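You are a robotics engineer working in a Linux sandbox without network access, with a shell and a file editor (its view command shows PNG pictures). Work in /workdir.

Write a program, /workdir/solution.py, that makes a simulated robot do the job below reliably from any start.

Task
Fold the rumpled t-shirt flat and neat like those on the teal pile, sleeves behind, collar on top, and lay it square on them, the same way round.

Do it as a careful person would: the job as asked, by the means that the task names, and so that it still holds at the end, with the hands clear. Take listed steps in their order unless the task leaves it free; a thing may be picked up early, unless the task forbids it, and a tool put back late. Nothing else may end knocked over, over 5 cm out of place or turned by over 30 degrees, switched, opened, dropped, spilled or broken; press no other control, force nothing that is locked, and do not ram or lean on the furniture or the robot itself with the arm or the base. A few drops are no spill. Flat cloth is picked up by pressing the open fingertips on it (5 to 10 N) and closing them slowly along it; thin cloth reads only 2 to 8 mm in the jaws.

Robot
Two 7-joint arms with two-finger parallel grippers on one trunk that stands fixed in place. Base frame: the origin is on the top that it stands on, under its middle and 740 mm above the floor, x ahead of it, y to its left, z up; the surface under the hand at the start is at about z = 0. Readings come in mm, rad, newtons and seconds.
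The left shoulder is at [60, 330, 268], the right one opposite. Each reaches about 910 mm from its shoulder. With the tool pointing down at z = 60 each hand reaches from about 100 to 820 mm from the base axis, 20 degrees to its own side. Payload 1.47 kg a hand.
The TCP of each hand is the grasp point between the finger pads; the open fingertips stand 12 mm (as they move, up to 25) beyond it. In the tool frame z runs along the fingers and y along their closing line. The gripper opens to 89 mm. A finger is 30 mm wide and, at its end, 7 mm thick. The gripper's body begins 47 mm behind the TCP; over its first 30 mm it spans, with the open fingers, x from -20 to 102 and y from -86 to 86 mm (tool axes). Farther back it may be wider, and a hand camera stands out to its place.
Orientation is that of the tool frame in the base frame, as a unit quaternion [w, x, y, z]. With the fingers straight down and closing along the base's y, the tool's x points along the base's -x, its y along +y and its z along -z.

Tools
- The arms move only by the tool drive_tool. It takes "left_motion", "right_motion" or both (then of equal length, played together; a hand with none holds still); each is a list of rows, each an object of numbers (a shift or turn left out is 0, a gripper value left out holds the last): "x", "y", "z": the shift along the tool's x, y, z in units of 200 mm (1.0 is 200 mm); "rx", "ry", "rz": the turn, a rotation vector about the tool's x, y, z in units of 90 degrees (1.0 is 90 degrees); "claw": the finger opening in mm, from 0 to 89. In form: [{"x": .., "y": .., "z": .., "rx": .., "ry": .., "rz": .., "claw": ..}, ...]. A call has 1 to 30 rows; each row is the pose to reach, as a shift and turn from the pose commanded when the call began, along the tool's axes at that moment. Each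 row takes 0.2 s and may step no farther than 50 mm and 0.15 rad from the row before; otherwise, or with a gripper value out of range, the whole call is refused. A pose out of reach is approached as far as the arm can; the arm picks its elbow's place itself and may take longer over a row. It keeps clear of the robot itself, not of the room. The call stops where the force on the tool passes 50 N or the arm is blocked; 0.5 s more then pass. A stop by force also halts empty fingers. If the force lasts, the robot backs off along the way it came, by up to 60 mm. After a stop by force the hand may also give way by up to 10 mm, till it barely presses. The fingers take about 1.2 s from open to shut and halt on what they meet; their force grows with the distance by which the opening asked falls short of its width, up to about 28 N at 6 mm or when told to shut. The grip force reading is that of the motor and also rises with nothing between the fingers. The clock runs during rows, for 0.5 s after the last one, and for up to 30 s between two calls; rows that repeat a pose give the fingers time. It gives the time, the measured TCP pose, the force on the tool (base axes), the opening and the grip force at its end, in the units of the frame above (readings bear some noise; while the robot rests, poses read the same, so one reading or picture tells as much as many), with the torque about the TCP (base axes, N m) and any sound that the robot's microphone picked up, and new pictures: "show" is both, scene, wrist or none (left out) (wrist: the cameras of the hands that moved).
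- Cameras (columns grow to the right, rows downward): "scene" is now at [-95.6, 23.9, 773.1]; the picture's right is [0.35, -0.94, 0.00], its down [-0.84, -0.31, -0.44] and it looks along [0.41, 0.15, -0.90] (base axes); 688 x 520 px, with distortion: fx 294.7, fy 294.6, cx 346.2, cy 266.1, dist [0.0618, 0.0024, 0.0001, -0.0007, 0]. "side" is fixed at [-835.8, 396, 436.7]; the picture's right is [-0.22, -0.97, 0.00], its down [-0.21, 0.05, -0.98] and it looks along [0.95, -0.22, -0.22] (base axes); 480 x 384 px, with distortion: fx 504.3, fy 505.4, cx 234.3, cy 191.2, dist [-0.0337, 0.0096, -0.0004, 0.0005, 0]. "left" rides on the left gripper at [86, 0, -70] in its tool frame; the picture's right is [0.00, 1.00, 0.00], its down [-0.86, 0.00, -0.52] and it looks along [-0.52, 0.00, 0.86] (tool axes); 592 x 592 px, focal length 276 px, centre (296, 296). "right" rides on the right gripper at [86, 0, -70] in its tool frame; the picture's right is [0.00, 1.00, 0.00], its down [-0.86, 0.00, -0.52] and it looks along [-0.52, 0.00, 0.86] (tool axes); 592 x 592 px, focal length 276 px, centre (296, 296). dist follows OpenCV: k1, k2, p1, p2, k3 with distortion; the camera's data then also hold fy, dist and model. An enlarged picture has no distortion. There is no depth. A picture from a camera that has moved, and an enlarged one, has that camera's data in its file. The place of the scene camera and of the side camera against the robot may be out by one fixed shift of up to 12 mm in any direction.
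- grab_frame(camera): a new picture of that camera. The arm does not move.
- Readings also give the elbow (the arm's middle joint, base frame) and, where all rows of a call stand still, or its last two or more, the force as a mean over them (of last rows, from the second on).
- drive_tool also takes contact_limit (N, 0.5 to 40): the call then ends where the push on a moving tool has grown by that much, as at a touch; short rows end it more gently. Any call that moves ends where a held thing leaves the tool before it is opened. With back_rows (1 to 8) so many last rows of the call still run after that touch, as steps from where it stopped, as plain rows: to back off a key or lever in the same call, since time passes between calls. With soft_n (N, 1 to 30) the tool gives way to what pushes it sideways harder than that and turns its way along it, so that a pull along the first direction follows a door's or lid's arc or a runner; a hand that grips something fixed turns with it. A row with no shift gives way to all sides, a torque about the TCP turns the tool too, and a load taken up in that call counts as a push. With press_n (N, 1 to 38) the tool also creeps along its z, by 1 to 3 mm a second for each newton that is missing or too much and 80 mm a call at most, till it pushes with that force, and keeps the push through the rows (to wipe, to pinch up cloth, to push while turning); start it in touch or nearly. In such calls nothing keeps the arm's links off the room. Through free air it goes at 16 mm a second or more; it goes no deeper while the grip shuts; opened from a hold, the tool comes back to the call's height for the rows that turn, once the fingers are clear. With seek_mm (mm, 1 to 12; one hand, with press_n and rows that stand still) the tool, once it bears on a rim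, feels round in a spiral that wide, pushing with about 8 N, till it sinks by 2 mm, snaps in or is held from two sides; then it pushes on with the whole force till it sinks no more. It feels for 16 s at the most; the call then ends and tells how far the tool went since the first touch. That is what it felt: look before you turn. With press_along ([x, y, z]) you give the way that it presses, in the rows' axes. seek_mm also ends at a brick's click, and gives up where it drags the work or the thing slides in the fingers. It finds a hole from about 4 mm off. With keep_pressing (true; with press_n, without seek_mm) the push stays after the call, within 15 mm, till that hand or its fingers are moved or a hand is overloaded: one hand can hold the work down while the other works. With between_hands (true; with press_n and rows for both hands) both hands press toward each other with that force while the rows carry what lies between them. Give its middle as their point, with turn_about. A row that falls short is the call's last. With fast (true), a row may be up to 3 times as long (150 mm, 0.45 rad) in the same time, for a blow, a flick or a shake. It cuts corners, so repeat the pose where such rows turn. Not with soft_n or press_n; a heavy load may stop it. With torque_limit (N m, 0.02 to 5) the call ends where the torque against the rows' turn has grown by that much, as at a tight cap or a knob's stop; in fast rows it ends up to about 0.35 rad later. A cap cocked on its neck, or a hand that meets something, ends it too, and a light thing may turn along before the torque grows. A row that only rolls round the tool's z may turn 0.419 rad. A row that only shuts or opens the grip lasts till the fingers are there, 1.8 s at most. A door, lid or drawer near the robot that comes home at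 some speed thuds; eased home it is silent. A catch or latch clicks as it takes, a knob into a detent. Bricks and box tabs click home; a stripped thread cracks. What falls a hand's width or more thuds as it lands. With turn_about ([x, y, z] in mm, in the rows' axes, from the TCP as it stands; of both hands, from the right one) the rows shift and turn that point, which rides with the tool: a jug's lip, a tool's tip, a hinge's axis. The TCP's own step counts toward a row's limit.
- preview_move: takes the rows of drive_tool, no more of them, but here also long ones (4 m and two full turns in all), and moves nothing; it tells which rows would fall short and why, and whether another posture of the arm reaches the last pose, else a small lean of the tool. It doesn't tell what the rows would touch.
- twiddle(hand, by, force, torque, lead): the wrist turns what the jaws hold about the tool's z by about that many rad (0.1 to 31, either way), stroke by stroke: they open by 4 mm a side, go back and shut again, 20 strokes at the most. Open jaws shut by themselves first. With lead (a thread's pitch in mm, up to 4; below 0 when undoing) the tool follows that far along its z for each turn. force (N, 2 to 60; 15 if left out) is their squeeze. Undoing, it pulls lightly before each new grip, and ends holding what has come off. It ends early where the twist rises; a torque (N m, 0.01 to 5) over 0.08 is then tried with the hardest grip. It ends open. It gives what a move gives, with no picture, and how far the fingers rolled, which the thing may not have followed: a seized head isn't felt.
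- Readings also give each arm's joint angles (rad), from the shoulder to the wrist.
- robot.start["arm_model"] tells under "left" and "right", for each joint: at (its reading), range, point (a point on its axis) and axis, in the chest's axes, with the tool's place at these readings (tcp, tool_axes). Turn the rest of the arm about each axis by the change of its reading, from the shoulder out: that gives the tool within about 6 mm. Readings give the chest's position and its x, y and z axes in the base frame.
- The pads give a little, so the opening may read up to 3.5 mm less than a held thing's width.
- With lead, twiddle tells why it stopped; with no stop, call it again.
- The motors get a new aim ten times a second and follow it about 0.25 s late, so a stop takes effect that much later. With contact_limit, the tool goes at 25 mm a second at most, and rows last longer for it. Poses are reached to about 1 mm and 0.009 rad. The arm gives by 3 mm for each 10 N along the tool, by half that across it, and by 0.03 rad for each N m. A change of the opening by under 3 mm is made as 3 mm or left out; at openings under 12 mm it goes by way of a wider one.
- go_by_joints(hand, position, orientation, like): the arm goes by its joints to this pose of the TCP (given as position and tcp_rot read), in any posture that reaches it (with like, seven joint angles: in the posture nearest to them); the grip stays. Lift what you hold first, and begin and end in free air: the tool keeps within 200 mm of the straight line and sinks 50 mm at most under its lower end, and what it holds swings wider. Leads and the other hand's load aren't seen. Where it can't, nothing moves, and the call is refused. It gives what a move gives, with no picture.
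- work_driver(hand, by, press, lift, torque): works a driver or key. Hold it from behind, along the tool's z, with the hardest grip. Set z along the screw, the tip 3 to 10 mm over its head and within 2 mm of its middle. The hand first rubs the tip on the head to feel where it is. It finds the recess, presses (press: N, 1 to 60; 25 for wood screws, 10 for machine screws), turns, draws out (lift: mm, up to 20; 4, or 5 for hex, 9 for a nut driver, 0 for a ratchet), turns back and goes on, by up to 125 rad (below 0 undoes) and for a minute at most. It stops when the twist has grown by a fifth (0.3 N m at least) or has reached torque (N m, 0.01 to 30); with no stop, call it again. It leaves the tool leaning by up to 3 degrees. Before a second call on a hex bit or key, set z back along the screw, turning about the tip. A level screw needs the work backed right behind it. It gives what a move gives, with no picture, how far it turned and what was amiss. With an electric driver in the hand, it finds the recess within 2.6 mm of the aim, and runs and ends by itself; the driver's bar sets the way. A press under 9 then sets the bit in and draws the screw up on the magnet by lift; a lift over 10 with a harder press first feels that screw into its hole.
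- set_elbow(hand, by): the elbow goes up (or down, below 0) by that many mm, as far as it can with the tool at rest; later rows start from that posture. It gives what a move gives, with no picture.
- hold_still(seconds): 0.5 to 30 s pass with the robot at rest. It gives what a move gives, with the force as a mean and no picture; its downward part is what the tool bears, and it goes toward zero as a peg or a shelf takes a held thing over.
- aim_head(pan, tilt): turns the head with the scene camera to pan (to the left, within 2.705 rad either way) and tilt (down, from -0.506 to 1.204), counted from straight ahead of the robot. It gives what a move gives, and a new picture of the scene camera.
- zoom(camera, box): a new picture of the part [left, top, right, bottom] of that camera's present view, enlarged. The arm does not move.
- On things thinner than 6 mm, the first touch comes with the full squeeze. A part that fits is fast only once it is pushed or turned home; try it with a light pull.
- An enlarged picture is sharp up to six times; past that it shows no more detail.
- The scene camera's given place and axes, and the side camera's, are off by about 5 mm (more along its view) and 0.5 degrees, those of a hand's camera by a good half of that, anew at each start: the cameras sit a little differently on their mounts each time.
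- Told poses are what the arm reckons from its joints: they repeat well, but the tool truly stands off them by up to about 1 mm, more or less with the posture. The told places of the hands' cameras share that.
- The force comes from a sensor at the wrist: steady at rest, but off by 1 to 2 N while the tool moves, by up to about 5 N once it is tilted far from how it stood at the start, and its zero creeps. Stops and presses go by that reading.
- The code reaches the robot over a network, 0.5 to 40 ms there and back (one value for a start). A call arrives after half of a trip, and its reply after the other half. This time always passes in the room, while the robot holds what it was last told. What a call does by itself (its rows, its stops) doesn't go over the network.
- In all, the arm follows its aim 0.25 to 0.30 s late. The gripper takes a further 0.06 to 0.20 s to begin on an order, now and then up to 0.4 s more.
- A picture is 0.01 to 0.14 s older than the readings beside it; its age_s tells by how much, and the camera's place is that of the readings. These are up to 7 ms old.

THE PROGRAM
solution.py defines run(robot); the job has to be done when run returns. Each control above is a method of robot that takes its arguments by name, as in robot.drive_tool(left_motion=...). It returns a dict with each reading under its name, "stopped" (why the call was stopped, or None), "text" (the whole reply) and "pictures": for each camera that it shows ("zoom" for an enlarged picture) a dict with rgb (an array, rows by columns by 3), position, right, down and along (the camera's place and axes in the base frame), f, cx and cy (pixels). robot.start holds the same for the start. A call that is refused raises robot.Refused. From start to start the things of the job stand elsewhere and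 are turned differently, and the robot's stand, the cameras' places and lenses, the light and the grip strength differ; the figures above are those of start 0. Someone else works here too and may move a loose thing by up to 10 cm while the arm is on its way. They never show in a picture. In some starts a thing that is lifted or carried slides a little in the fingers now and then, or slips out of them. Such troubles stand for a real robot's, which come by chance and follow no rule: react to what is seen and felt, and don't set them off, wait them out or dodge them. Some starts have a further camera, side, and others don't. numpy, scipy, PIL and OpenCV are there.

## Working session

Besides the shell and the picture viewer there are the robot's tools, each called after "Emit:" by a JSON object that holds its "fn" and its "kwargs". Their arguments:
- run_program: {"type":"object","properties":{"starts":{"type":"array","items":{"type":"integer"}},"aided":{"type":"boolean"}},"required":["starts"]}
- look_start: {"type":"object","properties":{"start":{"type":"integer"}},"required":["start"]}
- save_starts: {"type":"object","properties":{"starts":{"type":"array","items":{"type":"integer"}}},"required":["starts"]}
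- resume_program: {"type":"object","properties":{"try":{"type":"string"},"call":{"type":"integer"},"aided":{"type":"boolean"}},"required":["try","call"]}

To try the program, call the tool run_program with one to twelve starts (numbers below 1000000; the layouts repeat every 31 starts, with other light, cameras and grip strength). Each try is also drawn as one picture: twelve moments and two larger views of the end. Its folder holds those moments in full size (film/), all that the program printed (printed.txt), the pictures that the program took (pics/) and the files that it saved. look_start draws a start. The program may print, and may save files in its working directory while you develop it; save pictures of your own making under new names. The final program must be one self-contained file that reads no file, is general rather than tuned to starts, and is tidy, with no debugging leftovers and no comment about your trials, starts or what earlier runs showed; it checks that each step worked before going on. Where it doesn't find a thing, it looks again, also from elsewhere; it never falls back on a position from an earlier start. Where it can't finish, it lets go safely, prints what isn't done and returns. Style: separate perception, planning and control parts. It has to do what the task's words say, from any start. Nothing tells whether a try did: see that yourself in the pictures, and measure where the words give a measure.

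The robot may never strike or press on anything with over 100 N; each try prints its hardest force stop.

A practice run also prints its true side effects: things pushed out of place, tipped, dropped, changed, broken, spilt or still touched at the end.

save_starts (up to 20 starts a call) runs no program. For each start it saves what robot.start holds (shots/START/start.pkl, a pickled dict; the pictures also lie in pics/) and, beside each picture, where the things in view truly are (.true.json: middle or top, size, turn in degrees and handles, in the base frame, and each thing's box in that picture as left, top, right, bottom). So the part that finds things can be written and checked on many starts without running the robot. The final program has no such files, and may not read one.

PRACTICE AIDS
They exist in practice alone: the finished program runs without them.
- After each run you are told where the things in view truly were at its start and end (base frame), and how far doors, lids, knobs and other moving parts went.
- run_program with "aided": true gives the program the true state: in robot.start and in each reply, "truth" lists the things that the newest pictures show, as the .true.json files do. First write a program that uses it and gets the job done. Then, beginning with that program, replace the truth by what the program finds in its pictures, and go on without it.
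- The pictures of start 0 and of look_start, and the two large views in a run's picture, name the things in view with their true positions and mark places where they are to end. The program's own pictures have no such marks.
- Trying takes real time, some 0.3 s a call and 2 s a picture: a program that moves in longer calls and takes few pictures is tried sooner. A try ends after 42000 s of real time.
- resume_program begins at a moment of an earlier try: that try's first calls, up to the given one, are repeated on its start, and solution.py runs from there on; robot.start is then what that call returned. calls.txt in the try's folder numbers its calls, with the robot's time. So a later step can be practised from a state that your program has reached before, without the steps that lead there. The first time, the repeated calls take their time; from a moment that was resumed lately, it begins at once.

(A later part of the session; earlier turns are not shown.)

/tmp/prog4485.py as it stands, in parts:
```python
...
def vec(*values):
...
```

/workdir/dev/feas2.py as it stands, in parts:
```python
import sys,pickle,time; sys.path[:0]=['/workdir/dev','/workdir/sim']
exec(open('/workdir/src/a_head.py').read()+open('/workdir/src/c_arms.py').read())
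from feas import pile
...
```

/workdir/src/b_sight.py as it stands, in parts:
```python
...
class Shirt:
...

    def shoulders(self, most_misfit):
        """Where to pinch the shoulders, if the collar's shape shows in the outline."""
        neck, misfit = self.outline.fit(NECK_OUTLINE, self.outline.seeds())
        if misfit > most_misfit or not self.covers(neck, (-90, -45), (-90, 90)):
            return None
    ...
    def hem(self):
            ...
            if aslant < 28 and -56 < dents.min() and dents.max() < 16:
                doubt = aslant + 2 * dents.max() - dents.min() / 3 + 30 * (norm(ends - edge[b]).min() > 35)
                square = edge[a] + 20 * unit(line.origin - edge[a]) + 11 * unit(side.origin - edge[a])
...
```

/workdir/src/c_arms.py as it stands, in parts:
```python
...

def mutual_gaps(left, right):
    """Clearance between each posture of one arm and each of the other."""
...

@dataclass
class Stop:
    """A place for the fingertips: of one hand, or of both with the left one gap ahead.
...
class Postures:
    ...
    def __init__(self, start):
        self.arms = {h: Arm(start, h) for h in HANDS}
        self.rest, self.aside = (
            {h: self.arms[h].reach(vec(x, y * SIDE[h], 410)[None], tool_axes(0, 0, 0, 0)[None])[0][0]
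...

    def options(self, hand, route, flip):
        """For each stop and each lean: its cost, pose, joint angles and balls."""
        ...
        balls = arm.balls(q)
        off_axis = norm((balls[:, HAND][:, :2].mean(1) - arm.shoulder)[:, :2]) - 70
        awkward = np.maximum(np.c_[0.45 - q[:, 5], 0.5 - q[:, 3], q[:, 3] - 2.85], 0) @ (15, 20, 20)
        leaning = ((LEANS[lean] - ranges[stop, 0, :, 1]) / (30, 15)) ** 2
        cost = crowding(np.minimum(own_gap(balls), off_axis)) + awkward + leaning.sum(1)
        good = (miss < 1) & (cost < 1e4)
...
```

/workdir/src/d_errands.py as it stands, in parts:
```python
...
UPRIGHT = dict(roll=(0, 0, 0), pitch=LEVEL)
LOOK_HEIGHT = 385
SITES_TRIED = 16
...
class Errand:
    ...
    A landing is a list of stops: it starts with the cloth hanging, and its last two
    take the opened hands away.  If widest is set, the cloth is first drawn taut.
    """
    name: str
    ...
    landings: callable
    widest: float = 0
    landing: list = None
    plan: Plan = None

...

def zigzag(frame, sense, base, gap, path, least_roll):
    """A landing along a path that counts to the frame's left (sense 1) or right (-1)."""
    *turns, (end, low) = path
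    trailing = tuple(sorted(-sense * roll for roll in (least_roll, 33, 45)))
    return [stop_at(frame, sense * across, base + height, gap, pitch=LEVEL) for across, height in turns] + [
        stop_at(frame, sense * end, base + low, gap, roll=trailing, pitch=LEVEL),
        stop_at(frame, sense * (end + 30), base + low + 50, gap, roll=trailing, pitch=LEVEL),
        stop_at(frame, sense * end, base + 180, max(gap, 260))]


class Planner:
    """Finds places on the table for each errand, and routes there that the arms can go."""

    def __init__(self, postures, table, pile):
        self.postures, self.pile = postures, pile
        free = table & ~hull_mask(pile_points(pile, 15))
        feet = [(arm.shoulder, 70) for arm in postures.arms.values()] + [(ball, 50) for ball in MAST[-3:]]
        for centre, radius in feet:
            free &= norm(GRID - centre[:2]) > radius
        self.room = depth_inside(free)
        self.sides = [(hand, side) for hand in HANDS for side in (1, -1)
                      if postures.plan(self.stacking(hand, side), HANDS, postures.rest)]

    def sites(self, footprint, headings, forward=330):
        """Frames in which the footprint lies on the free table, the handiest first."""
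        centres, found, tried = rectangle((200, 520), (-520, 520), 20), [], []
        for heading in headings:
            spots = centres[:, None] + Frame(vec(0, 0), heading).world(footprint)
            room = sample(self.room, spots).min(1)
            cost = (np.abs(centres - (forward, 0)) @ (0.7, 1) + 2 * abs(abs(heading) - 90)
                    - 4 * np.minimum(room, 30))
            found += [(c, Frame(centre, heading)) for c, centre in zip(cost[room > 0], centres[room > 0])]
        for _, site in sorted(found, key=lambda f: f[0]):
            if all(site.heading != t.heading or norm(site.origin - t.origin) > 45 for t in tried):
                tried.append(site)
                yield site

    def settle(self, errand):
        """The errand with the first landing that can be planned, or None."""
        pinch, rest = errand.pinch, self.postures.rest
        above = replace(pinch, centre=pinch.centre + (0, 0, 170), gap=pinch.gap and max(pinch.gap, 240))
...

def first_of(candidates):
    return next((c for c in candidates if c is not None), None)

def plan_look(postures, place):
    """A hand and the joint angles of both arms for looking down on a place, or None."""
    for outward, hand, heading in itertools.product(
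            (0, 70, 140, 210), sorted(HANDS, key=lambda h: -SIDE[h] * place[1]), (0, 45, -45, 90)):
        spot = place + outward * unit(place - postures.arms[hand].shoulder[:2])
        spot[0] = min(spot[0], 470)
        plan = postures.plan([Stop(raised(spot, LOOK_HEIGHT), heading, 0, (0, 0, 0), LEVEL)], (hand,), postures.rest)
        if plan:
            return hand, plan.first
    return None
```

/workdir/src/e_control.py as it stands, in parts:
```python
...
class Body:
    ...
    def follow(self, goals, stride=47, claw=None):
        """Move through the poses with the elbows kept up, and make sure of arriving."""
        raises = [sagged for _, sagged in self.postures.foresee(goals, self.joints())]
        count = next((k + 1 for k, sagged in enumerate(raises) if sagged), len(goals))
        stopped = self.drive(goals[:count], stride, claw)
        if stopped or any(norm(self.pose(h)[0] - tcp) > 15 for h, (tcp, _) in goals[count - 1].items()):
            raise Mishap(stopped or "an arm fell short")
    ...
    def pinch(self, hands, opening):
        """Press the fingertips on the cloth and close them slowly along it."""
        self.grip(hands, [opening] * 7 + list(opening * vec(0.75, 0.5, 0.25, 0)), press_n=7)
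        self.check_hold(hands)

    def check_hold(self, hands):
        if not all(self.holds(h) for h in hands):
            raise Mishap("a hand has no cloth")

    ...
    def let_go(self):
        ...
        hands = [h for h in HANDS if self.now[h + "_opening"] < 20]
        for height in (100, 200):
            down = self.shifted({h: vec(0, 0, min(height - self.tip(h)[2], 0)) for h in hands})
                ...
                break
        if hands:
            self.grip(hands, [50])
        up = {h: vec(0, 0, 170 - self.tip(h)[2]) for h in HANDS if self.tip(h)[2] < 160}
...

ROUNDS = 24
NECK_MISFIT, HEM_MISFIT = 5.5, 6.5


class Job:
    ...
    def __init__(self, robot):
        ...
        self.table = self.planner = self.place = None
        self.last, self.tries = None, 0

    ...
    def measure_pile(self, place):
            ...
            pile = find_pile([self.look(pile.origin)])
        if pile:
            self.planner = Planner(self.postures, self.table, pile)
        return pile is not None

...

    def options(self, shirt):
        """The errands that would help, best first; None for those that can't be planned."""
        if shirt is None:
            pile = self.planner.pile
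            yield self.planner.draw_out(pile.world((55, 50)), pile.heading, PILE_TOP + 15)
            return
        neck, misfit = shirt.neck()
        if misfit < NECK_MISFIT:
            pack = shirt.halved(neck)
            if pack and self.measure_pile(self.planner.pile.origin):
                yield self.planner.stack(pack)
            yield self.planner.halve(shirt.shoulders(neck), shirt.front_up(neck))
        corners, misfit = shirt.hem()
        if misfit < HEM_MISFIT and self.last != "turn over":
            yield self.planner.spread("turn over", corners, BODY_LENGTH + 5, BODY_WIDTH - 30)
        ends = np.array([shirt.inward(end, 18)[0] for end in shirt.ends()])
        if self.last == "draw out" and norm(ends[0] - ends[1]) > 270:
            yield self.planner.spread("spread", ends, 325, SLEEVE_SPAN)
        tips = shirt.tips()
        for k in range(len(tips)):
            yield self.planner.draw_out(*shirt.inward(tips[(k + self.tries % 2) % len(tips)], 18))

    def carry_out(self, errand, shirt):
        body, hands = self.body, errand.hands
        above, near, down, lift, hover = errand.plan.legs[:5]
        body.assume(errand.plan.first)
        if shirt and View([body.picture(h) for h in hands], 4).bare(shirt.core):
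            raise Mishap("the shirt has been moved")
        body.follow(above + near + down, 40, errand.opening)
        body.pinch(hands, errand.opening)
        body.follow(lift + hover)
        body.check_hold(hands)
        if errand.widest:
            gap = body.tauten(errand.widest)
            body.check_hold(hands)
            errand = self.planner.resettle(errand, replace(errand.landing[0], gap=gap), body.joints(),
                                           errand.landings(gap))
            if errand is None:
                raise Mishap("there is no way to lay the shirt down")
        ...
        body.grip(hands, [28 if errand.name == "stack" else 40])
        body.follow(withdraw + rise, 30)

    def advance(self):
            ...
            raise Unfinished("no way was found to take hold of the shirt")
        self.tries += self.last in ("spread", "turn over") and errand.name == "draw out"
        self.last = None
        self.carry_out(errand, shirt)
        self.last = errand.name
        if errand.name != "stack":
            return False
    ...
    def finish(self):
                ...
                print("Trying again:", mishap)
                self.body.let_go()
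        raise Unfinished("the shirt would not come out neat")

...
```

View /workdir/view/a.png

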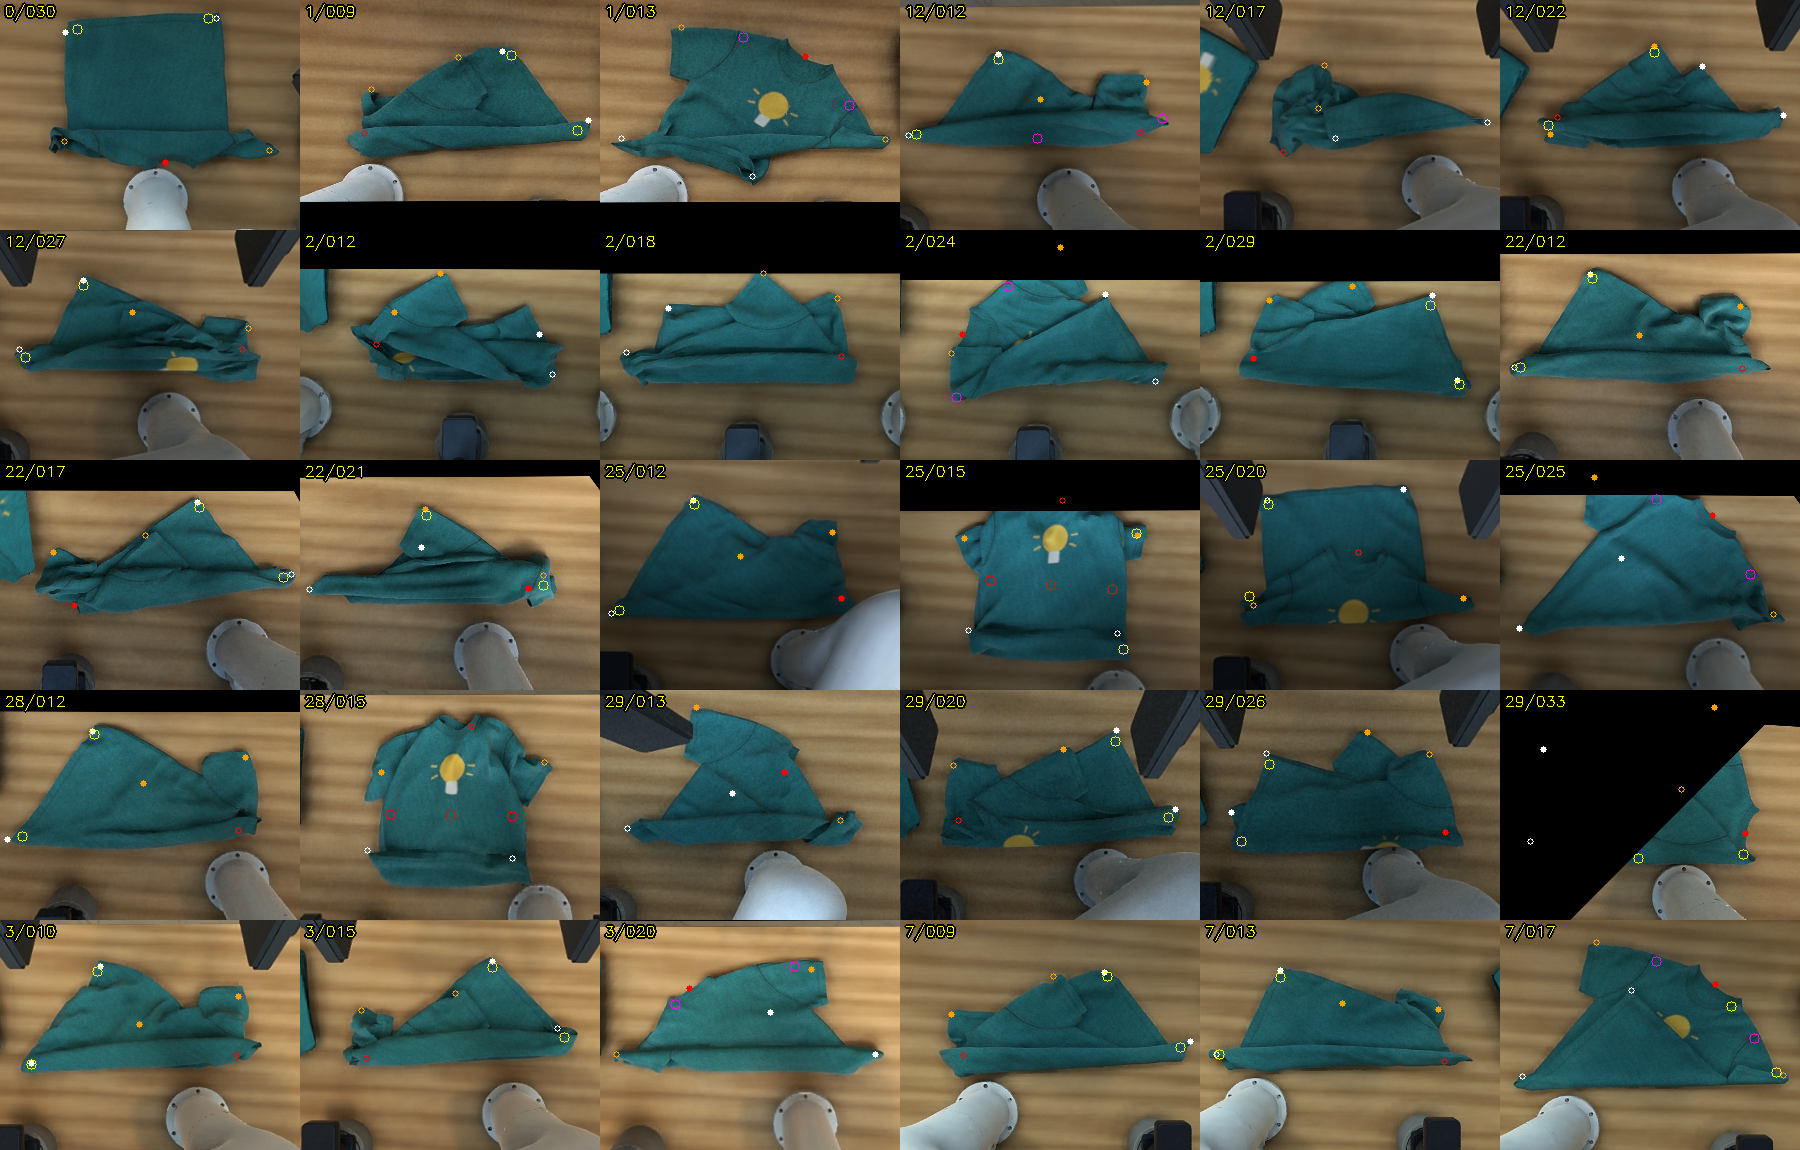

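```bash
cd /workdir; python - <<'E'
def edit(path):
    global s,cur
    cur=path; s=open(path).read()
def rep(a,b):
    global s
    assert s.count(a)==1,(s.count(a),a); s=s.replace(a,b)
def between(a,b,new):
    global s
    i=s.index(a); j=s.index(b,i) if b else len(s); s=s[:i]+new+s[j:]
def save(): open(cur,'w').write(s)

edit('src/b_sight.py')
rep("+ 30 * (norm(ends","+ 15 * (norm(ends")
rep("def shoulders(self, most_misfit):","def shoulders(self):")
rep("misfit > most_misfit","misfit > 4.2")
save()

edit('src/c_arms.py')
rep('''def mutual_gaps(left, right):''','''def pile_gap(balls, pile):
    """Clearance of a hand from the pile, which the fingers may all but touch."""
    outside = np.concatenate([np.abs(pile.local(balls[:, HAND])) - vec(PACK_LENGTH, PACK_WIDTH) / 2 - 4,
                              balls[:, HAND, 2:] - PILE_TOP], -1)
    return (norm(np.maximum(outside, 0)) - RADII[HAND] + np.r_[[10] * (len(HAND_BALLS) - 1), 20]).min(1)


def mutual_gaps(left, right):''')
rep('''        self.arms = {h: Arm(start, h) for h in HANDS}
        self.rest''','''        self.arms, self.pile = {h: Arm(start, h) for h in HANDS}, None
        self.rest''')
rep('''    def options(self, hand, route, flip):''','''    def discomfort(self, hand, q, balls):
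        """The cost of postures of one arm: for being cramped, and for coming near to things."""
        off_axis = norm((balls[:, HAND][:, :2].mean(1) - self.arms[hand].shoulder)[:, :2]) - 70
        awkward = np.maximum(np.c_[0.45 - q[:, 5], 0.5 - q[:, 3], q[:, 3] - 2.85], 0) @ (15, 20, 20)
        on_pile = 1e4 * (pile_gap(balls, self.pile) < SAFE_GAP) if self.pile else 0
        return crowding(np.minimum(own_gap(balls), off_axis)) + awkward + on_pile

    def options(self, hand, route, flip):''')
between("        off_axis = norm((balls[:, HAND][:, :2].mean(1) - arm.shoulder)","        leaning =","")
rep("cost = crowding(np.minimum(own_gap(balls), off_axis)) + awkward + leaning.sum(1)","cost = self.discomfort(hand, q, balls) + leaning.sum(1)")
save()

edit('src/d_errands.py')
between("LOOK_HEIGHT = 385","@dataclass\nclass Errand",'''SITES_TRIED = 12

# The hand camera's place, and the middle of its view beside the fingers, in the tool's axes.
CAMERA, CLEAR_VIEW, LOOK_HEIGHT = vec(86, 0, -70), vec(-0.23, 0, 0.973), 480

# Zigzags as (offset from the pack's middle, height of the fingertips).  Cloth that is
# lowered as fast as it is moved sideways lies down where it touches, and turns where
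# the hands turn.
HALVING = [(-112, 265), (-102, 228), (100, 12)]
STACKING = [(82, 380), (57, 355), (-122, 183), (-16, 104), (84, 8)]
SIDE_PINCHES = (40, -94)    # along the pack
SIDE_LINE = 92              # across it


''')
rep('''    take the opened hands away.  If widest is set, the cloth is first drawn taut.
''','''    take the opened hands away.  If widest is set, the cloth is first drawn taut.  The
    collar comes to lie to the left (1) or right (-1) of the landing's heading.
''')
rep('''    widest: float = 0
    landing''','''    widest: float = 0
    collar: int = 0
    landing''')
between("def zigzag(","def first_of",'''def zigzag(frame, sense, base, gap, path, least_roll):
    """A landing along a path that counts to the frame's left (sense 1) or right (-1)."""
    *turns, (end, low) = path
    trailing = tuple(sorted(-sense * roll for roll in (least_roll, 33, 45)))
    return [stop_at(frame, sense * across, base + height, gap, pitch=LEVEL) for across, height in turns] + [
        stop_at(frame, sense * end, base + low, gap, roll=trailing, pitch=LEVEL),
        stop_at(frame, sense * (end + 20), base + low + 55, gap, roll=trailing, pitch=LEVEL),
        stop_at(frame, sense * end, base + 180, max(gap, 220))]


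class Planner:
    """Finds places on the table for each errand, and routes there that the arms can go."""

    def __init__(self, postures, table, pile):
        self.postures, self.pile, self.pack_sites = postures, pile, {}
        postures.pile = pile
        free = ~hull_mask(pile_points(pile, 15))
        feet = [(arm.shoulder, 70) for arm in postures.arms.values()] + [(ball, 50) for ball in MAST[-3:]]
        for centre, radius in feet:
            free &= norm(GRID - centre[:2]) > radius
        self.clear, self.room = depth_inside(free & (GRID[..., 0] < ROOM_X[1])), depth_inside(free & table)
        self.sides = [(hand, side) for hand in HANDS for side in (1, -1)
                      if self.can(self.stacking(hand, side))]

    def can(self, route, hands=HANDS):
        return self.postures.plan(route, hands, self.postures.rest)

    def sites(self, footprint, fringe, headings, forward):
        """Frames with the footprint on the free table, the handiest first.

        The fringe may hang over the table's edge, but not lie on anything.
        """
        centres, found, tried = rectangle((140, 520), (-520, 520), 20), [], []
        for heading in headings:
            room, clear = (sample(layer, centres[:, None] + Frame(vec(0, 0), heading).world(spots)).min(1)
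                           for layer, spots in ((self.room, footprint), (self.clear, fringe)))
            cost = (np.abs(centres - (forward, 0)) @ (0.7, 1) + 2 * abs(abs(heading) - 90)
                    - 3 * np.minimum(clear, 25))
            fits = (room > 0) & (clear > 0)
            found += [(c, Frame(centre, heading)) for c, centre in zip(cost[fits], centres[fits])]
        for _, site in sorted(found, key=lambda f: f[0]):
            if all(site.heading != t.heading or norm(site.origin - t.origin) > 35 for t in tried):
                tried.append(site)
                yield site

    def pick(self, pinch, hands):
        """The stops down to a pinch, or None if the hands can't get there."""
        fingers = [Frame(pinch.tip(h)[:2], pinch.heading).world(rectangle((-5, 5), (-25, 25))) for h in hands]
        if pinch.centre[2] == 0 and not sample(self.clear, np.array(fingers)).all():
            return None
        above = Stop(pinch.centre + (0, 0, 170), pinch.heading, pinch.gap and max(pinch.gap, 200), (-30, 0, 30))
        stops = [above] + [replace(pinch, centre=pinch.centre + (0, 0, z)) for z in (70, 15)]
        return stops if self.can(stops, hands) else None

    def settle(self, errand):
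        """The errand with the first landing that can be planned, or None."""
        pinch, pick = errand.pinch, self.pick(errand.pinch, errand.hands)
        landings = errand.landings(max(pinch.gap, 0.9 * errand.widest)) if pick else []
        for landing in itertools.islice(landings, SITES_TRIED):
            hover = replace(landing[0], gap=pinch.gap)
            lift = replace(hover, centre=raised(pinch.centre, min(hover.centre[2], 330)), heading=pinch.heading)
            plan = self.can(pick + [lift, hover] + landing, errand.hands)
            if plan and all(self.postures.swings(end, self.postures.rest) is not None
                            for end in (plan.first, plan.last)):
                return replace(errand, landing=landing, plan=plan)
        return None

    def resettle(self, errand, gap, joints):
        """The errand planned on from where the cloth hangs, for the hands' true gap, or None."""
        here, same = replace(errand.landing[0], gap=gap), [replace(stop, gap=gap) for stop in errand.landing]
        for landing in itertools.islice(itertools.chain([same], errand.landings(gap)), SITES_TRIED):
            plan = self.postures.plan([here] + landing, errand.hands, joints, errand.plan.flips)
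            if plan:
                return replace(errand, landing=landing, plan=plan)
        return None

    # ------------------------------------------------------------------- landings

    def trails(self, heading):
        """Landings that lay cloth which hangs from one hand out in a line."""
        line = rectangle((-265, 235), (-75, 75))
        for site in self.sites(line, np.r_[line, [(-290, 0)]], (90, -90), 330):
            turned = heading + (site.heading - heading + 90) % 180 - 90
            yield [Stop(raised(site.world((along, 0)), height), turned)
                   for along, height in ((-270, 550), (225, 25), (225, 80), (225, 180))]

    def drags(self, gap, hang, width):
        """Landings that lay the cloth's lower edge down first and draw the rest toward the robot.

        Where the table is too short for that, the last part is heaped under the hands.
        """
        for depth in np.arange(hang - 35, 180, -25):
            low = max(hang - 1.08 * depth, 30)
            path = [(-depth, hang), (0, low), (0, 25), (0, 80), (0, 180)]
            sites = self.sites(rectangle((-gap / 2, gap / 2), (25 - depth, 10)),
                               rectangle((-width / 2, width / 2), (-depth, 15)), (90, 75, 105), 260)
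            landings = ([stop_at(site, across, height, gap) for across, height in path] for site in sites)
            yield from itertools.islice(filter(self.can, itertools.islice(landings, 8)), 3)

    def halvings(self, gap, collar):
        """Landings that halve the shirt where it can be taken on to the pile."""
        body, whole = rectangle((-125, 125), (-105, 105)), rectangle((-200, 200), (-115, 115))
        for site in self.sites(body, whole, np.arange(15, 166, 15), 330):
            landing, key = zigzag(site, -collar, 0, gap, HALVING, 0), (*site.origin, site.heading, collar)
            if key not in self.pack_sites:
                pack = Frame(site.origin, site.heading + 90 * collar)
                self.pack_sites[key] = bool(any(self.pick(self.side_pinch(pack, *way), HANDS) for way in self.sides)
                                            and self.can(landing) and self.stack(pack))
            if self.pack_sites[key]:
                yield landing

    def stacking(self, collar_hand, side):
        """The landing on the pile for a pack held at its left (side 1) or right (-1)."""
        ahead = SIDE[collar_hand]
        frame = Frame(self.pile.world((np.mean(SIDE_PINCHES), 0)), uncrossed(self.pile.heading + 90 - 90 * ahead))
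        return zigzag(frame, side * ahead, PILE_TOP, np.ptp(SIDE_PINCHES), STACKING, 15)

    @staticmethod
    def side_pinch(pack, collar_hand, side):
        return Stop(raised(pack.world((np.mean(SIDE_PINCHES), side * SIDE_LINE)), 0),
                    uncrossed(pack.heading + 90 - 90 * SIDE[collar_hand]), np.ptp(SIDE_PINCHES), **UPRIGHT)

    # -------------------------------------------------------------------- errands

    def draw_out(self, place, heading, height=0):
        """Hang the shirt from one point and lay it out in a line."""
        hands = sorted(HANDS, key=lambda h: SIDE[h] * (self.pile.origin[1] - 0.3 * place[1]))
        return first_of(self.settle(Errand("draw out", (hand,), Stop(raised(place, height), turned, **UPRIGHT), 50,
                                           lambda _, turned=turned: self.trails(turned)))
                        for hand in hands for turned in heading + vec(0, 45, -45, 90))

    def spread(self, ends):
        """Hold the shirt taut by its ends and lay what hangs between them out flat."""
        return first_of(self.settle(Errand("spread", HANDS, pinch, 45, lambda gap: self.drags(gap, 315, gap + 30),
                                           SLEEVE_SPAN)) for pinch, _ in pair_pinches(ends))

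    def lay(self, places, by_hem):
        """Hold the shirt by its hem or its shoulders and lay it out open."""
        hang, widest, collar = (BODY_LENGTH, BODY_WIDTH, -1) if by_hem else (BODY_LENGTH - 25, SHOULDER_SPAN + 35, 1)
        return first_of(self.settle(Errand("lay", HANDS, pinch, 45, lambda gap: self.drags(gap, hang, 390),
                                           widest, collar)) for pinch, _ in pair_pinches(places))

    def halve(self, fold):
        """Lift the open shirt by its fold line and lay it down with the lower half underneath."""
        def errand(pinch, collar):
            return Errand("halve", HANDS, pinch, 45, lambda gap: self.halvings(gap, collar), FOLD_SPAN + 25, collar)
        return first_of(self.settle(errand(pinch, 1 if left_place else -1))
                        for pinch, left_place in pair_pinches(fold.world([(0, FOLD_SPAN / 2), (0, -FOLD_SPAN / 2)])))

    def stack(self, pack):
        """Hold the halved shirt along one side and lay it on the pile with both sides under."""
        return first_of(self.settle(Errand("stack", HANDS, self.side_pinch(pack, *way), 45,
                                           lambda _, way=way: [self.stacking(*way)])) for way in self.sides)


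''')
between("def plan_look(",None,'''def plan_look(postures, place):
    """A hand and the joint angles of both arms for looking down on a place, or None."""
    turns = np.array(list(itertools.product(range(-180, 180, 30), range(-30, 31, 15), range(-36, 13, 12))))
    tool, found = tool_axes(*turns.T, 0), []
    sight = tool @ CLEAR_VIEW
    tcp = raised(place, 0) + sight * LOOK_HEIGHT / sight[:, 2:] - tool @ CAMERA
    slant = np.degrees(np.arccos(np.minimum(-sight[:, 2], 1)))
    for hand, away in itertools.product(HANDS, (postures.rest, postures.aside)):
        arm, other = postures.arms[hand], postures.arms[OTHER[hand]].balls(away[OTHER[hand]][None])
        q, miss = arm.reach(tcp, tool)
        balls = arm.balls(q)
        in_view = np.maximum(260 - norm(balls[:, :HAND.start, :2] - place), 0) * (balls[:, :HAND.start, 2] < 400)
        cost = (postures.discomfort(hand, q, balls) + crowding(mutual_gaps(balls, other)[:, 0]) + (slant / 6) ** 2
                + 3 * np.abs(np.sin(np.radians(turns[:, 0]))) + np.abs(turns[:, 0]) / 60 + in_view.sum(1) / 100
                + 3 * (away is postures.aside) - SIDE[hand] * place[1] / 150 + 1e4 * (miss > 1))
        found += [(cost[k], hand, {**away, hand: q[k]}) for k in np.argsort(cost)[:3] if cost[k] < 1e3]
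    return first_of((hand, joints) for _, hand, joints in sorted(found, key=lambda f: f[0])
                    if postures.swings(postures.rest, joints) is not None)


''')
save()

edit('src/e_control.py')
rep('''        """Move through the poses with the elbows kept up, and make sure of arriving."""
''','''        """Move through the poses with the elbows kept up, and make sure of arriving."""
        if all(norm(self.pose(h)[0] - tcp) < 2 and np.allclose(self.pose(h)[1], tool, atol=0.03)
               for goal in goals for h, (tcp, tool) in goal.items()):
            return
''')
rep('''        self.grip(hands, [opening] * 7 + list(opening * vec(0.75, 0.5, 0.25, 0)), press_n=7)
''','''        self.grip(hands, [opening] * 7 + list(opening * vec(0.75, 0.5, 0.25, 0)), press_n=7)
        for _ in range(2):
            for hand in hands:
                if self.now[hand + "_opening"] > 12:
                    self.grip([hand], self.now[hand + "_opening"] * vec(0.5, 0), press_n=7)
''')
between("        for height in (100, 200):","        if hands:\n",'''        back = min(0, 360 - max([self.tip(h)[0] for h in hands], default=0))
        for height, pull in ((100, back), (100, 0), (200, 0)):
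            down = self.shifted({h: vec(pull, 0, min(height - self.tip(h)[2], 0)) for h in hands})
            if any(self.holds(h) for h in hands) and self.postures.track(down, self.joints())[0]:
                self.drive(down)
                break
''')
rep('''ROUNDS = 24
NECK_MISFIT, HEM_MISFIT = 5.5, 6.5
''','''ROUNDS = 30
LAYS_IN_A_ROW = 3
''')
rep("self.last, self.tries = None, 0","self.done, self.misses = [], 0")
between("    def options(self, shirt):","    def carry_out",'''    def options(self, shirt):
        """The errands that would help, best first; None for those that can't be planned."""
        if shirt is None:
            pile = self.planner.pile
            yield self.planner.draw_out(pile.world((55, 50)), pile.heading, PILE_TOP + 15)
            return
        names = [errand.name for errand in self.done]
        if names and self.done[-1].collar and self.misses < 3:
            yield from self.next_steps(shirt, self.done[-1])
        if names[-LAYS_IN_A_ROW:].count("lay") < LAYS_IN_A_ROW and self.misses < 2:
            for by_hem, places in ((False, shirt.shoulders()), (True, shirt.hem())):
                if places is not None:
                    yield self.planner.lay(places, by_hem)
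        ends = np.array([shirt.inward(end, 18 + 8 * self.misses)[0] for end in shirt.ends()])
        if names[-1:] == ["draw out"] and norm(ends[0] - ends[1]) > 270 and self.misses < 2:
            yield self.planner.spread(ends)
        tips = shirt.tips()
        for k in range(len(tips)):
            yield self.planner.draw_out(*shirt.inward(tips[(k + self.misses) % len(tips)], 18))

    def next_steps(self, shirt, last):
        """The errands that follow on a shirt which was laid out open or halved."""
        heading = last.landing[0].heading + 90 * last.collar
        if last.name == "halve":
            pack = shirt.pack(heading)
            if pack and self.measure_pile(self.planner.pile.origin):
                yield self.planner.stack(pack)
            return
        body = shirt.body(heading)
        fold = body and shirt.fold_line(body)
        if fold:
            yield self.planner.halve(fold)
        elif body and [errand.name for errand in self.done[-LAYS_IN_A_ROW - 1:]].count("lay") <= LAYS_IN_A_ROW:
            by_hem = last.collar > 0
            places = shirt.end_places(body, -last.collar, HEM_SPAN if by_hem else SHOULDER_SPAN)
            yield None if places is None else self.planner.lay(places, by_hem)

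''')
rep('''            errand = self.planner.resettle(errand, replace(errand.landing[0], gap=gap), body.joints(),
                                           errand.landings(gap))
''','''            errand = self.planner.resettle(errand, gap, body.joints())
''')
rep('''        body.follow(withdraw + rise, 30)
''','''        self.done.append(errand)
        body.follow(withdraw + rise, 30)
''')
between('''        self.tries += self.last''','''        if errand.name != "stack"''','''        self.carry_out(errand, shirt)
        self.misses = 0
''')
rep('''                self.body.let_go()
''','''                self.misses += 1
                self.body.let_go()
''')
rep('''        if pile:
            self.planner = Planner(self.postures, self.table, pile)
''','''        if pile:
            self.planner = Planner(self.postures, self.table, pile)
''')
save()
E
cat dev/cover.py dev/whyfail.py; sed -n 1,200p sim/mock.py
```

```text
import sys; sys.path.insert(0,'/workdir/dev'); from plan1 import *
for L in range(int(sys.argv[1]),31,2):
    P=planner(L); out=[]
    for sense in(1,-1):
        t=time.time(); l=next(P.halvings(250,sense),None) if P.sides else None
        out.append((l and (l[-3].centre.round().tolist(),l[-3].heading),round(time.time()-t)))
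    print(L,P.pile.origin,round(P.pile.heading),[h[0]+str(s) for h,s in P.sides],out,flush=True)
import sys; sys.path.insert(0,'/workdir/dev'); from plan1 import *
def reason(route):
    r,m=fill_in(route,HANDS); O={(h,f):PS.options(h,r,f) for h in HANDS for f in(0,1)}
    def name(k): return str(np.searchsorted(m,k))+('' if k in m else '-')
    bad={k:[name(i) for i,o in enumerate(v) if not len(o[0])] for k,v in O.items()}
    for h in HANDS:
        if bad[h,0] and bad[h,1]: return f'{h[0]}:'+'/'.join(','.join(dict.fromkeys(bad[h,f])) for f in(0,1))
    out=[]
    for fl in(0,1):
        for fr in(0,1):
            if bad['left',fl] or bad['right',fr]: continue
            g=[mutual_gaps(x[5],y[5]).max() for x,y in zip(O['left',fl],O['right',fr])]
            if min(g)<SAFE_GAP: out.append(f'{fl}{fr}gap{min(g):.0f}@{name(int(np.argmin(g)))}'); continue
            c=PS.lean_costs({'left':O['left',fl],'right':O['right',fr]},None)
            if not cheapest_leans(c)[1]: out.append(f'{fl}{fr}dp'); continue
            out.append(f'{fl}{fr}track')
    p=PS.plan(route,HANDS,PS.rest)
    if p: return 'OK' if all(PS.swings(e,PS.rest) is not None for e in(p.first,p.last)) else 'swing'
    return ' '.join(out)
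for L in map(int,sys.argv[1:]):
    P=planner(L); print('L',L,P.pile,P.sides,EDGE[L])
    body, sleeves = rectangle((-170, 170), (-120, 120)), rectangle((-255, 255), (-70, 70))
    for site in itertools.islice(P.sites(np.r_[body, sleeves], (90, 75, 105, 60, 120)), 7):
        for sense in(1,-1):
            pack=Frame(site.origin, site.heading + 90 * sense); out=[reason(zigzag(site, sense, 0, 250, HALVING, 0))]
            for hand,side in P.sides:
                pinch = Stop(raised(pack.world((np.mean(SIDE_PINCHES), side * SIDE_LINE)), 0), uncrossed(pack.heading + 90 - 90 * SIDE[hand]), np.ptp(SIDE_PINCHES), **UPRIGHT)
                above = replace(pinch, centre=pinch.centre + (0, 0, 170), gap=240); pick = [above] + [replace(pinch, centre=pinch.centre + (0, 0, z)) for z in (70, 15)]
                landing=P.stacking(hand,side); hover=landing[0]; lift=replace(hover, centre=raised(pinch.centre, 330), heading=pinch.heading)
                out.append(f'[{hand[0]}{side} {pinch.heading:.0f}>{hover.heading:.0f}] '+reason(pick+[lift]+landing))
            print(' ',site.origin.round(),site.heading,sense,' | '.join(out))
"""Local stand-in for the robot: own cloth model, own kinematics, crude pictures."""
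import numpy as np, cv2, pickle, json, sys, os, copy
from scipy.spatial.transform import Rotation as Rot
sys.path[:0]=['/workdir/sim','/workdir/tools']
from cloth import Cloth
from geo import project
from mont import mont
_g={}; exec(open('/workdir/exp/lib0.py').read(),_g); exec(open('/workdir/exp/kin.py').read(),_g)
Kin,q2R,R2q,Rz,Ry,V=[_g[k] for k in('Kin','q2R','R2q','Rz','Ry','V')]
HANDS=('left','right')
EDGE={**{i:500 for i in range(31)},**{i:650 for i in(0,1,7,19,26)},**{i:450 for i in(3,4,5,6,12,14,18,22)},21:480,20:400}
YMID={**{i:-150 for i in range(31)},0:180,1:0,2:100,3:-50,4:50,7:60,8:-200,9:-200,11:190,13:190,15:-200,18:-170,19:-60,20:180,22:-100,23:-200,26:170,28:10,30:190,5:-90,6:-100,10:-100,12:-150,14:-150,16:-100,17:-100,21:-120,24:-100,25:-100,27:-150,29:-120}
class Refused(Exception): pass
def tipz(w): return np.interp(w,[0,40,60,89],[25,24,21,12])
def rv(R): return cv2.Rodrigues(R)[0].ravel()
def vr(w): return cv2.Rodrigues(np.asarray(w,float))[0]
def segdist(a,b,c,d):
    t=np.linspace(0,1,9)[:,None]; return np.linalg.norm((a+(b-a)*t)[:,None]-(c+(d-c)*t)[None],axis=2).min()
class Hand: pass
class Mock:
    Refused=Refused
    def __init__(s,start=0,film=None,aided=False,state=None,slips=0,**ck):
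        s.rng=np.random.default_rng(start); L=s.L=start%31; s.aided=aided; s.slips=slips
        st=pickle.load(open(f'/workdir/shots/{L}/start.pkl','rb')); s.st=st
        tr=json.load(open(f'/workdir/shots/{L}/pics/000_scene.true.json'))['things']
        for c in ('left','right','side'):
            f=f'/workdir/shots/{L}/pics/000_{c}.true.json'
            if os.path.exists(f): tr+=json.load(open(f))['things']
        pl=[t for t in tr if t['name'].startswith('folded')]; pl=max(pl,key=lambda t:t['centre'][2]) if pl else dict(centre=[130,500,31],yaw=90)
        s.pile=V(*pl['centre'][:2],0); s.pileR=Rz(pl['yaw']); s.sh0=[t for t in tr if t['name']=='teal t-shirt'][0]
        s.edge=EDGE[L]; s.ymid=YMID[L]; s.c=Cloth(**ck); s.c.K[10]=s.edge; s.t=0.; s.still=0; s.head=list(st['head pan, tilt']); s.h={}; s.warned=set()
        for h in HANDS:
            H=s.h[h]=Hand(); H.k=Kin(st,h); H.q=np.array(st[h+'_joint angles']); H.p,H.R=H.k.fk(H.q)[:2]; H.cp,H.cR=H.p.copy(),H.R.copy()
            H.w=H.wt=88.8; H.weff=88.8; H.held=None; H.trap=None; H.wstop=0; H.F=np.zeros(3); H.press=False; H.lift=0.; H.name=h
        s.film=[]; s.filmdt=film; s.nextf=0; s.tag=''; s.calls=0; s.lost=None
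        if state is None: s.crumple()
        else: s.c.X[:]=state(s.c) if callable(state) else state; s.c.P[:]=s.c.X
        s.t=0.; s.start=s.reply(cams=('scene','left','right')); s.start['arm_model']=st['arm_model']
    def crumple(s):
        c=s.c; f=f'/workdir/sim/cache/cr{int(s.rng.integers(12))}_{c.n}.npy'; os.makedirs('/workdir/sim/cache',exist_ok=True)
        if not os.path.exists(f):
            e=c.K[10]; c.K[10]=1e4; i=c.at(s.rng.uniform(-120,120),s.rng.uniform(60,330)); c.W[i]=0
            if s.rng.random()<.5: c.X[:,0]*=-1; c.P[:]=c.X
            for u,n in((V(0,0,250),170),(V(*s.rng.normal(0,40,2),-250),150)):
                c.U[i,:3]=u*c.dt
                for k in range(n): c.run(20)
            c.W[:]=1
            for k in range(200): c.run(20)
            np.save(f,c.X); c.K[10]=e
        X=np.load(f); X[:,:2]-=X[:,:2].mean(0); X[:,:3]=X[:,:3]@Rz(s.rng.uniform(0,360)).T; X[:,:2]+=s.sh0['centre'][:2]
        for k in range(60):
            d=(X[:,:3]-s.pile)@s.pileR
            if not((abs(d[:,0])<98)&(abs(d[:,1])<118)).any() and X[:,0].max()<s.edge: break
            X[:,1]+=4*np.sign(s.sh0['centre'][1]-s.pile[1]); X[:,0]-=4*(X[:,0].max()>=s.edge)
        c.X[:]=X; c.P[:]=X
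    def warn(s,key,msg):
        if (key,s.calls) not in s.warned: s.warned.add((key,s.calls)); print(f'   MOCK t={s.t:.1f} {msg}')
    def ground(s,p):
        d=(p-s.pile)@s.pileR
        return 42. if abs(d[0])<97 and abs(d[1])<117 else (0. if p[0]<s.edge else -500.)
    def box(s,k,c0,c1,R,half,mu,r):
        B=s.c.BX[8*k:8*k+8]; B[0,:3]=c0; B[1:4,:3]=R.T; B[4,:3]=half; B[5,:3]=(c1-c0)/20; B[6,:3]=[(np.linalg.norm(half)+r+1)**2,mu,r]
    def tick(s,goal):
        c=s.c; X=c.X[:,:3]; k=1; act=False; s.box(0,s.pile+V(0,0,10),s.pile+V(0,0,10),s.pileR,V(89,109,26),0.6,8.0)
        for h,H in s.h.items():
            p0,R0,w0,e0=H.p,H.R,H.w,H.weff; gp,gR=goal.get(h,(H.cp,H.cR))
            H.w=w0+np.clip(max(H.wt,H.wstop)-w0,-.75,.75)
            H.ap=getattr(H,'ap',p0); H.ap=H.ap+(gp-H.ap)*0.09; H.R=R0@vr(rv(R0.T@gR)*0.09); H.p=H.ap.copy(); R=H.R
            tips=[H.p+R@V(x,y*(H.w/2+3.5),tipz(H.w)) for x in(-15,15) for y in(-1,1)]
            gap=min(t[2]-s.ground(t)-3 for t in tips)
            if H.press: H.lift+=np.clip(-gap-H.lift,-.25,5)
            else: H.lift=max(0,-gap) if H.lift>=0 else min(H.lift,-gap) if False else max(0,-gap)
            H.p=H.p+V(0,0,H.lift); H.F=V(0,0,7. if H.press else max(0,-gap)*3.3); gap+=H.lift
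            if H.F[2]>25: s.warn(h+'F',f'{h} presses {H.F[2]:.0f} N')
            if np.abs(X-H.p).max(1).min()>110 and H.held is None: H.weff=H.w; H.trap=None; continue
            if np.abs(H.p-p0).max()>.01 or np.abs(R-R0).max()>1e-4 or H.w!=w0: act=True
            Lc=(X-p0)@R0; tz=tipz(w0)
            if H.held is not None:
                if H.w>=H.wa and H.w>w0 or (H.w==H.wt and H.w>12 and H.w>H.wstop+1): s.drop(H)
                else:
                    f=np.clip(H.w/H.wa,.55,1); H.weff=H.wa*f; c.U[H.held,:3]=((H.loc*[1,f,1])@R.T+H.p-X[H.held])/20
            else:
                H.weff=H.w; closing=H.w<w0 and H.wt<20
                if H.trap is not None and (gap>5 or not closing): c.W[H.trap]=1; H.trap=None
                if gap<5 and H.trap is None and (closing or H.w==w0):
                    H.trap=np.nonzero((abs(Lc[:,0])<17)&(abs(abs(Lc[:,1])-w0/2-3.5)<5)&(Lc[:,2]>tz-14)&(Lc[:,2]<tz+25)&(c.W>0))[0]; c.W[H.trap]=0; H.ts=np.sign(Lc[H.trap,1])
                if H.trap is not None:
                    u=(H.p-p0)+H.ts[:,None]*R[:,1]*(H.w-w0)/2; u[:,2]=0; c.U[H.trap,:3]=u/20
                if closing:
                    m=(abs(Lc[:,0])<17)&(abs(Lc[:,1])<w0/2+1)&(Lc[:,2]>-28)&(Lc[:,2]<tz+1+3*(gap<5))
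                    if gap<5: c.P[m&(c.W>0),2]-=np.maximum(0,1-(Lc[m&(c.W>0),1]/(w0/2))**2).astype(np.float32)*0.03
                    if m.sum()>1:
                        q=Lc[m][:,[0,2]]; col=(np.linalg.norm(q[:,None]-q[None],axis=2)<3.6).sum(1); n=np.percentile(col,90)
                        if H.w<=n*5.0+5:
                            if H.trap is not None: c.W[H.trap]=1; m[H.trap]=True; H.trap=None
                            H.held=np.nonzero(m)[0]; H.loc=Lc[H.held]; H.wa=H.w; H.wstop=min(1.3+0.13*m.sum(),H.w); c.W[H.held]=0; c.U[H.held]=0
            for y in(-1,1):
                cut=0 if gap>14 else 0
                top=-30; a=p0+R0@V(0,y*(e0/2+3.5),(tz+top)/2); b=H.p+R@V(0,y*(H.weff/2+3.5),(tipz(H.w)+top)/2)
                s.box(k,a,b,R,V(14,2.5,(tipz(H.w)-top)/2-1),0.4,3.2); k+=1
            s.box(k,p0+R0@V(0,0,-100),H.p+R@V(0,0,-100),R,V(16,50,55),0.3,6.); k+=1
        c.nb=k; A,B=s.h['left'],s.h['right']
        if A.held is not None and B.held is not None and round(s.t*100)%5==0: s.tension=s.pull(A,B)
        if A.held is not None and B.held is not None:
            T=getattr(s,'tension',0); u=(B.p-A.p)/np.linalg.norm(B.p-A.p); A.F=A.F+u*T; B.F=B.F-u*T
            if T>24: s.warn('slip','overstretched, slips'); s.drop(A); s.lost='left'; s.tension=0
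        else: s.tension=0
        for H in (A,B):
            if H.held is not None and H.p[2]>120 and s.slips and s.rng.random()<s.slips*0.01: s.warn('slip',H.name+' slips by chance'); s.drop(H); s.lost=H.name
        if act or s.still<25:
            X0=X.copy(); c.run(20); s.still=0 if act or np.percentile(np.abs(X-X0).max(1),99)>0.04 else s.still+1
        s.t+=0.01
        if s.filmdt and s.t>=s.nextf and s.still<25: s.nextf=s.t+s.filmdt; s.shot()
    def pull(s,A,B):
        c=s.c; best=0
        a,b=c.R[A.held,:2][:,None],c.R[B.held,:2][None]; g=np.linalg.norm(a-b,axis=2)
        for sx in(-1,1):
            pit=np.array([163*sx,247.])
            for u,v in((a,b),(b,a)):
                via=(u[...,0]*sx>170)&((pit-u)[...,0]*(v-u)[...,1]*sx>(pit-u)[...,1]*(v-u)[...,0]*sx)&(v[...,1]<240)
                g=np.where(via,np.linalg.norm(u-pit,axis=2)+np.linalg.norm(v-pit,axis=2),g)
        d=np.linalg.norm(c.X[A.held,:3][:,None]-c.X[B.held,:3][None],axis=2)
        return max(0,np.percentile(d-g,97))*0.8
    def drop(s,H): s.c.W[H.held]=1; H.held=None; H.wstop=0; s.still=0
    def links(s,H):
        p,R,P,A=H.k.fk(H.q); w=H.p-H.R[:,2]*150
        return [(V(*P[0][:2],0),P[0],55),(P[0],P[2],48),(P[2],P[3],48),(P[3],P[4],42),(P[4],P[6],42),(w,H.p-H.R[:,2]*95,42),(H.p+H.R@V(0,-35,-75),H.p+H.R@V(0,35,-75),28),(H.p+H.R@V(60,0,-100),H.p+H.R@V(88,0,-80),16),(H.p+H.R@V(-45,0,-130),H.p+H.R@V(-45,0,-100),20)]
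    def check(s):
        Ls={h:s.links(H) for h,H in s.h.items()}
        d=min(segdist(a[0],a[1],b[0],b[1])-a[2]-b[2] for a in Ls['left'] for b in Ls['right'])
        if d<5: s.warn('arms',f'arms too near {d:.0f}')
        for h,H in s.h.items():
            x=min(l[1][0] for l in Ls[h][1:3])
            if s.edge<600 and x<-85: s.warn(h+'elbow',f'{h} elbow back {x:.0f}')
            d=min(segdist(a[0],a[1],V(0,0,0),V(-150,0,780))-a[2]-25 for a in Ls[h][2:])
            if d<5: s.warn(h+'pole',f'{h} near pole {d:.0f}')
            d=min(segdist(a[0],a[1],*Ls[h][0][:2])-a[2]-55 for a in Ls[h][4:])
            if d<5: s.warn(h+'base',f'{h} near own base {d:.0f}')
            for l in Ls[h][4:]:
                for e in l[:2]:
                    if e[2]-l[2]<s.ground(e): s.warn(h+'low',f'{h} body on ground at {e.round()}')
                    if s.edge>600 and e[0]+l[2]>(590 if e[2]<330 else 640): s.warn(h+'wall',f'{h} at wall {e.round()}')
    def solve(s,H,p,R,note=None):
        q,e=H.k.ik(p,R,H.q,it=25,swivel=H.q[2]*0.9)
        if e>2 and note is not None: note.append(f'{H.name} hand out of reach by {e:.0f}'); s.warn(H.name+'reach',f'{H.name} out of reach {e:.0f} at {p.round()} q={q.round(2)}')
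        H.q=q; return (p,R) if e<=2 else H.k.fk(q)[:2]
    def glide(s,goal,n):
        a={h:(s.h[h].cp,s.h[h].cR,rv(s.h[h].cR.T@goal[h][1])) for h in goal}
        for i in range(1,n+1):
            for h in goal: s.h[h].cp=a[h][0]+(goal[h][0]-a[h][0])*i/n; s.h[h].cR=a[h][1]@vr(a[h][2]*i/n)
            s.tick({})
    def drive_tool(s,left_motion=None,right_motion=None,show='none',press_n=None,contact_limit=None,fast=False):
        s.calls+=1; M={h:m for h,m in zip(HANDS,(left_motion,right_motion)) if m}; n={len(m) for m in M.values()}
        if len(n)!=1 or not 0<min(n)<=30: raise Refused('row counts')
        json.dumps(M); G={}; note=[]; stopped=None; s.lost=None; f=3 if fast else 1
        for h,m in M.items():
            H=s.h[h]; G[h]=[]; pp,pR=H.cp,H.cR
            for i,r in enumerate(m):
                p=H.cp+H.cR@V(*[r.get(k,0) for k in'xyz'])*200; R=H.cR@vr(V(*[r.get(k,0) for k in('rx','ry','rz')])*np.pi/2); w=rv(pR.T@R)
                roll=np.linalg.norm(p-pp)<.5 and np.hypot(w[0],w[1])<.005
                if np.linalg.norm(p-pp)>50.01*f or np.linalg.norm(w)>(0.419 if roll else 0.1501)*f or not 0<=r.get('claw',0)<=89: raise Refused(f'row {i+1} steps farther than a row can')
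                G[h].append((p,R,r.get('claw'),np.linalg.norm(p-pp)<.01 and np.linalg.norm(w)<1e-4,np.linalg.norm(p-pp))); pp,pR=p,R
            H.press=bool(press_n)
        for i in range(min(n)):
            goal={}; k=20; F0={h:s.h[h].F.copy() for h in G}
            for h in G:
                H=s.h[h]; p,R,cl,only,d=G[h][i]; q0=H.q; goal[h]=s.solve(H,p,R,note); k=max(k,int(np.abs(H.q-q0).max()/0.012),int(d/.25) if contact_limit else 0)
                if cl is not None:
                    H.wt=cl
                    if only: k=max(k,min(180,int(abs(max(cl,H.wstop)-H.w)/.75)+15))
            s.glide(goal,k); s.check()
            if s.lost: stopped=f'stopped in row {i+1} ({s.lost} hand): the held thing left the tool'; break
            if contact_limit and any(np.linalg.norm(s.h[h].F)>contact_limit for h in G): stopped='stopped: contact limit'; break
        for _ in range(50): s.tick({})
        for h in G:
            H=s.h[h]
            if H.press: H.press=False; H.cp=H.p-V(0,0,2); H.ap=H.cp.copy()
        r=s.reply(cams={'scene':['scene'],'wrist':list(M),'both':['scene',*M]}.get(show,())); r['stopped']=stopped; r['text']='\n'.join(note); return r
    def go_by_joints(s,hand,position,orientation,like=None):
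        s.calls+=1; H=s.h[hand]; q,e=H.k.ik(V(*position),q2R(orientation),like,swivel=like[2] if like else 0)
        if e>2: raise Refused('no posture')
        q0=H.q; n=int(np.abs(q-q0).max()/0.22)+2
        for i in range(1,n+1): H.q=q0+(q-q0)*i/n; s.glide({hand:H.k.fk(H.q)[:2]},20); s.check()
        for _ in range(50): s.tick({})
        return s.reply()
    def set_elbow(s,hand,by):
        H=s.h[hand]; H.q=H.k.ik(H.cp,H.cR,H.q,swivel=0)[0]; return s.hold_still(1)
    def hold_still(s,seconds):
        for _ in range(int(seconds*100)): s.tick({})
        return s.reply()
    def aim_head(s,pan,tilt):
        if abs(pan)>2.705 or not -.506<=tilt<=1.204: raise Refused('head')
        s.head=[pan,tilt]; s.hold_still(0.7); return s.reply(cams=['scene'])
    def grab_frame(s,camera): return s.reply(cams=[camera])
    def zoom(s,camera,box):
        c=s.cam(camera); k=688/(box[2]-box[0]); c.pop('dist',None); c.update(f=c['f']*k,cx=(c['cx']-box[0])*k,cy=(c['cy']-box[1])*k,size=(688,int((box[3]-box[1])*k))); c.pop('fy',None)
        r=s.reply(); r['pictures']={'zoom':s.render(c)}; return r
    def cam(s,n):
        if n=='scene':
            c={k:v for k,v in s.st['pictures']['scene'].items() if k!='rgb'}; R=Rz(np.degrees(s.head[0]))@Ry(np.degrees(s.head[1]))
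```

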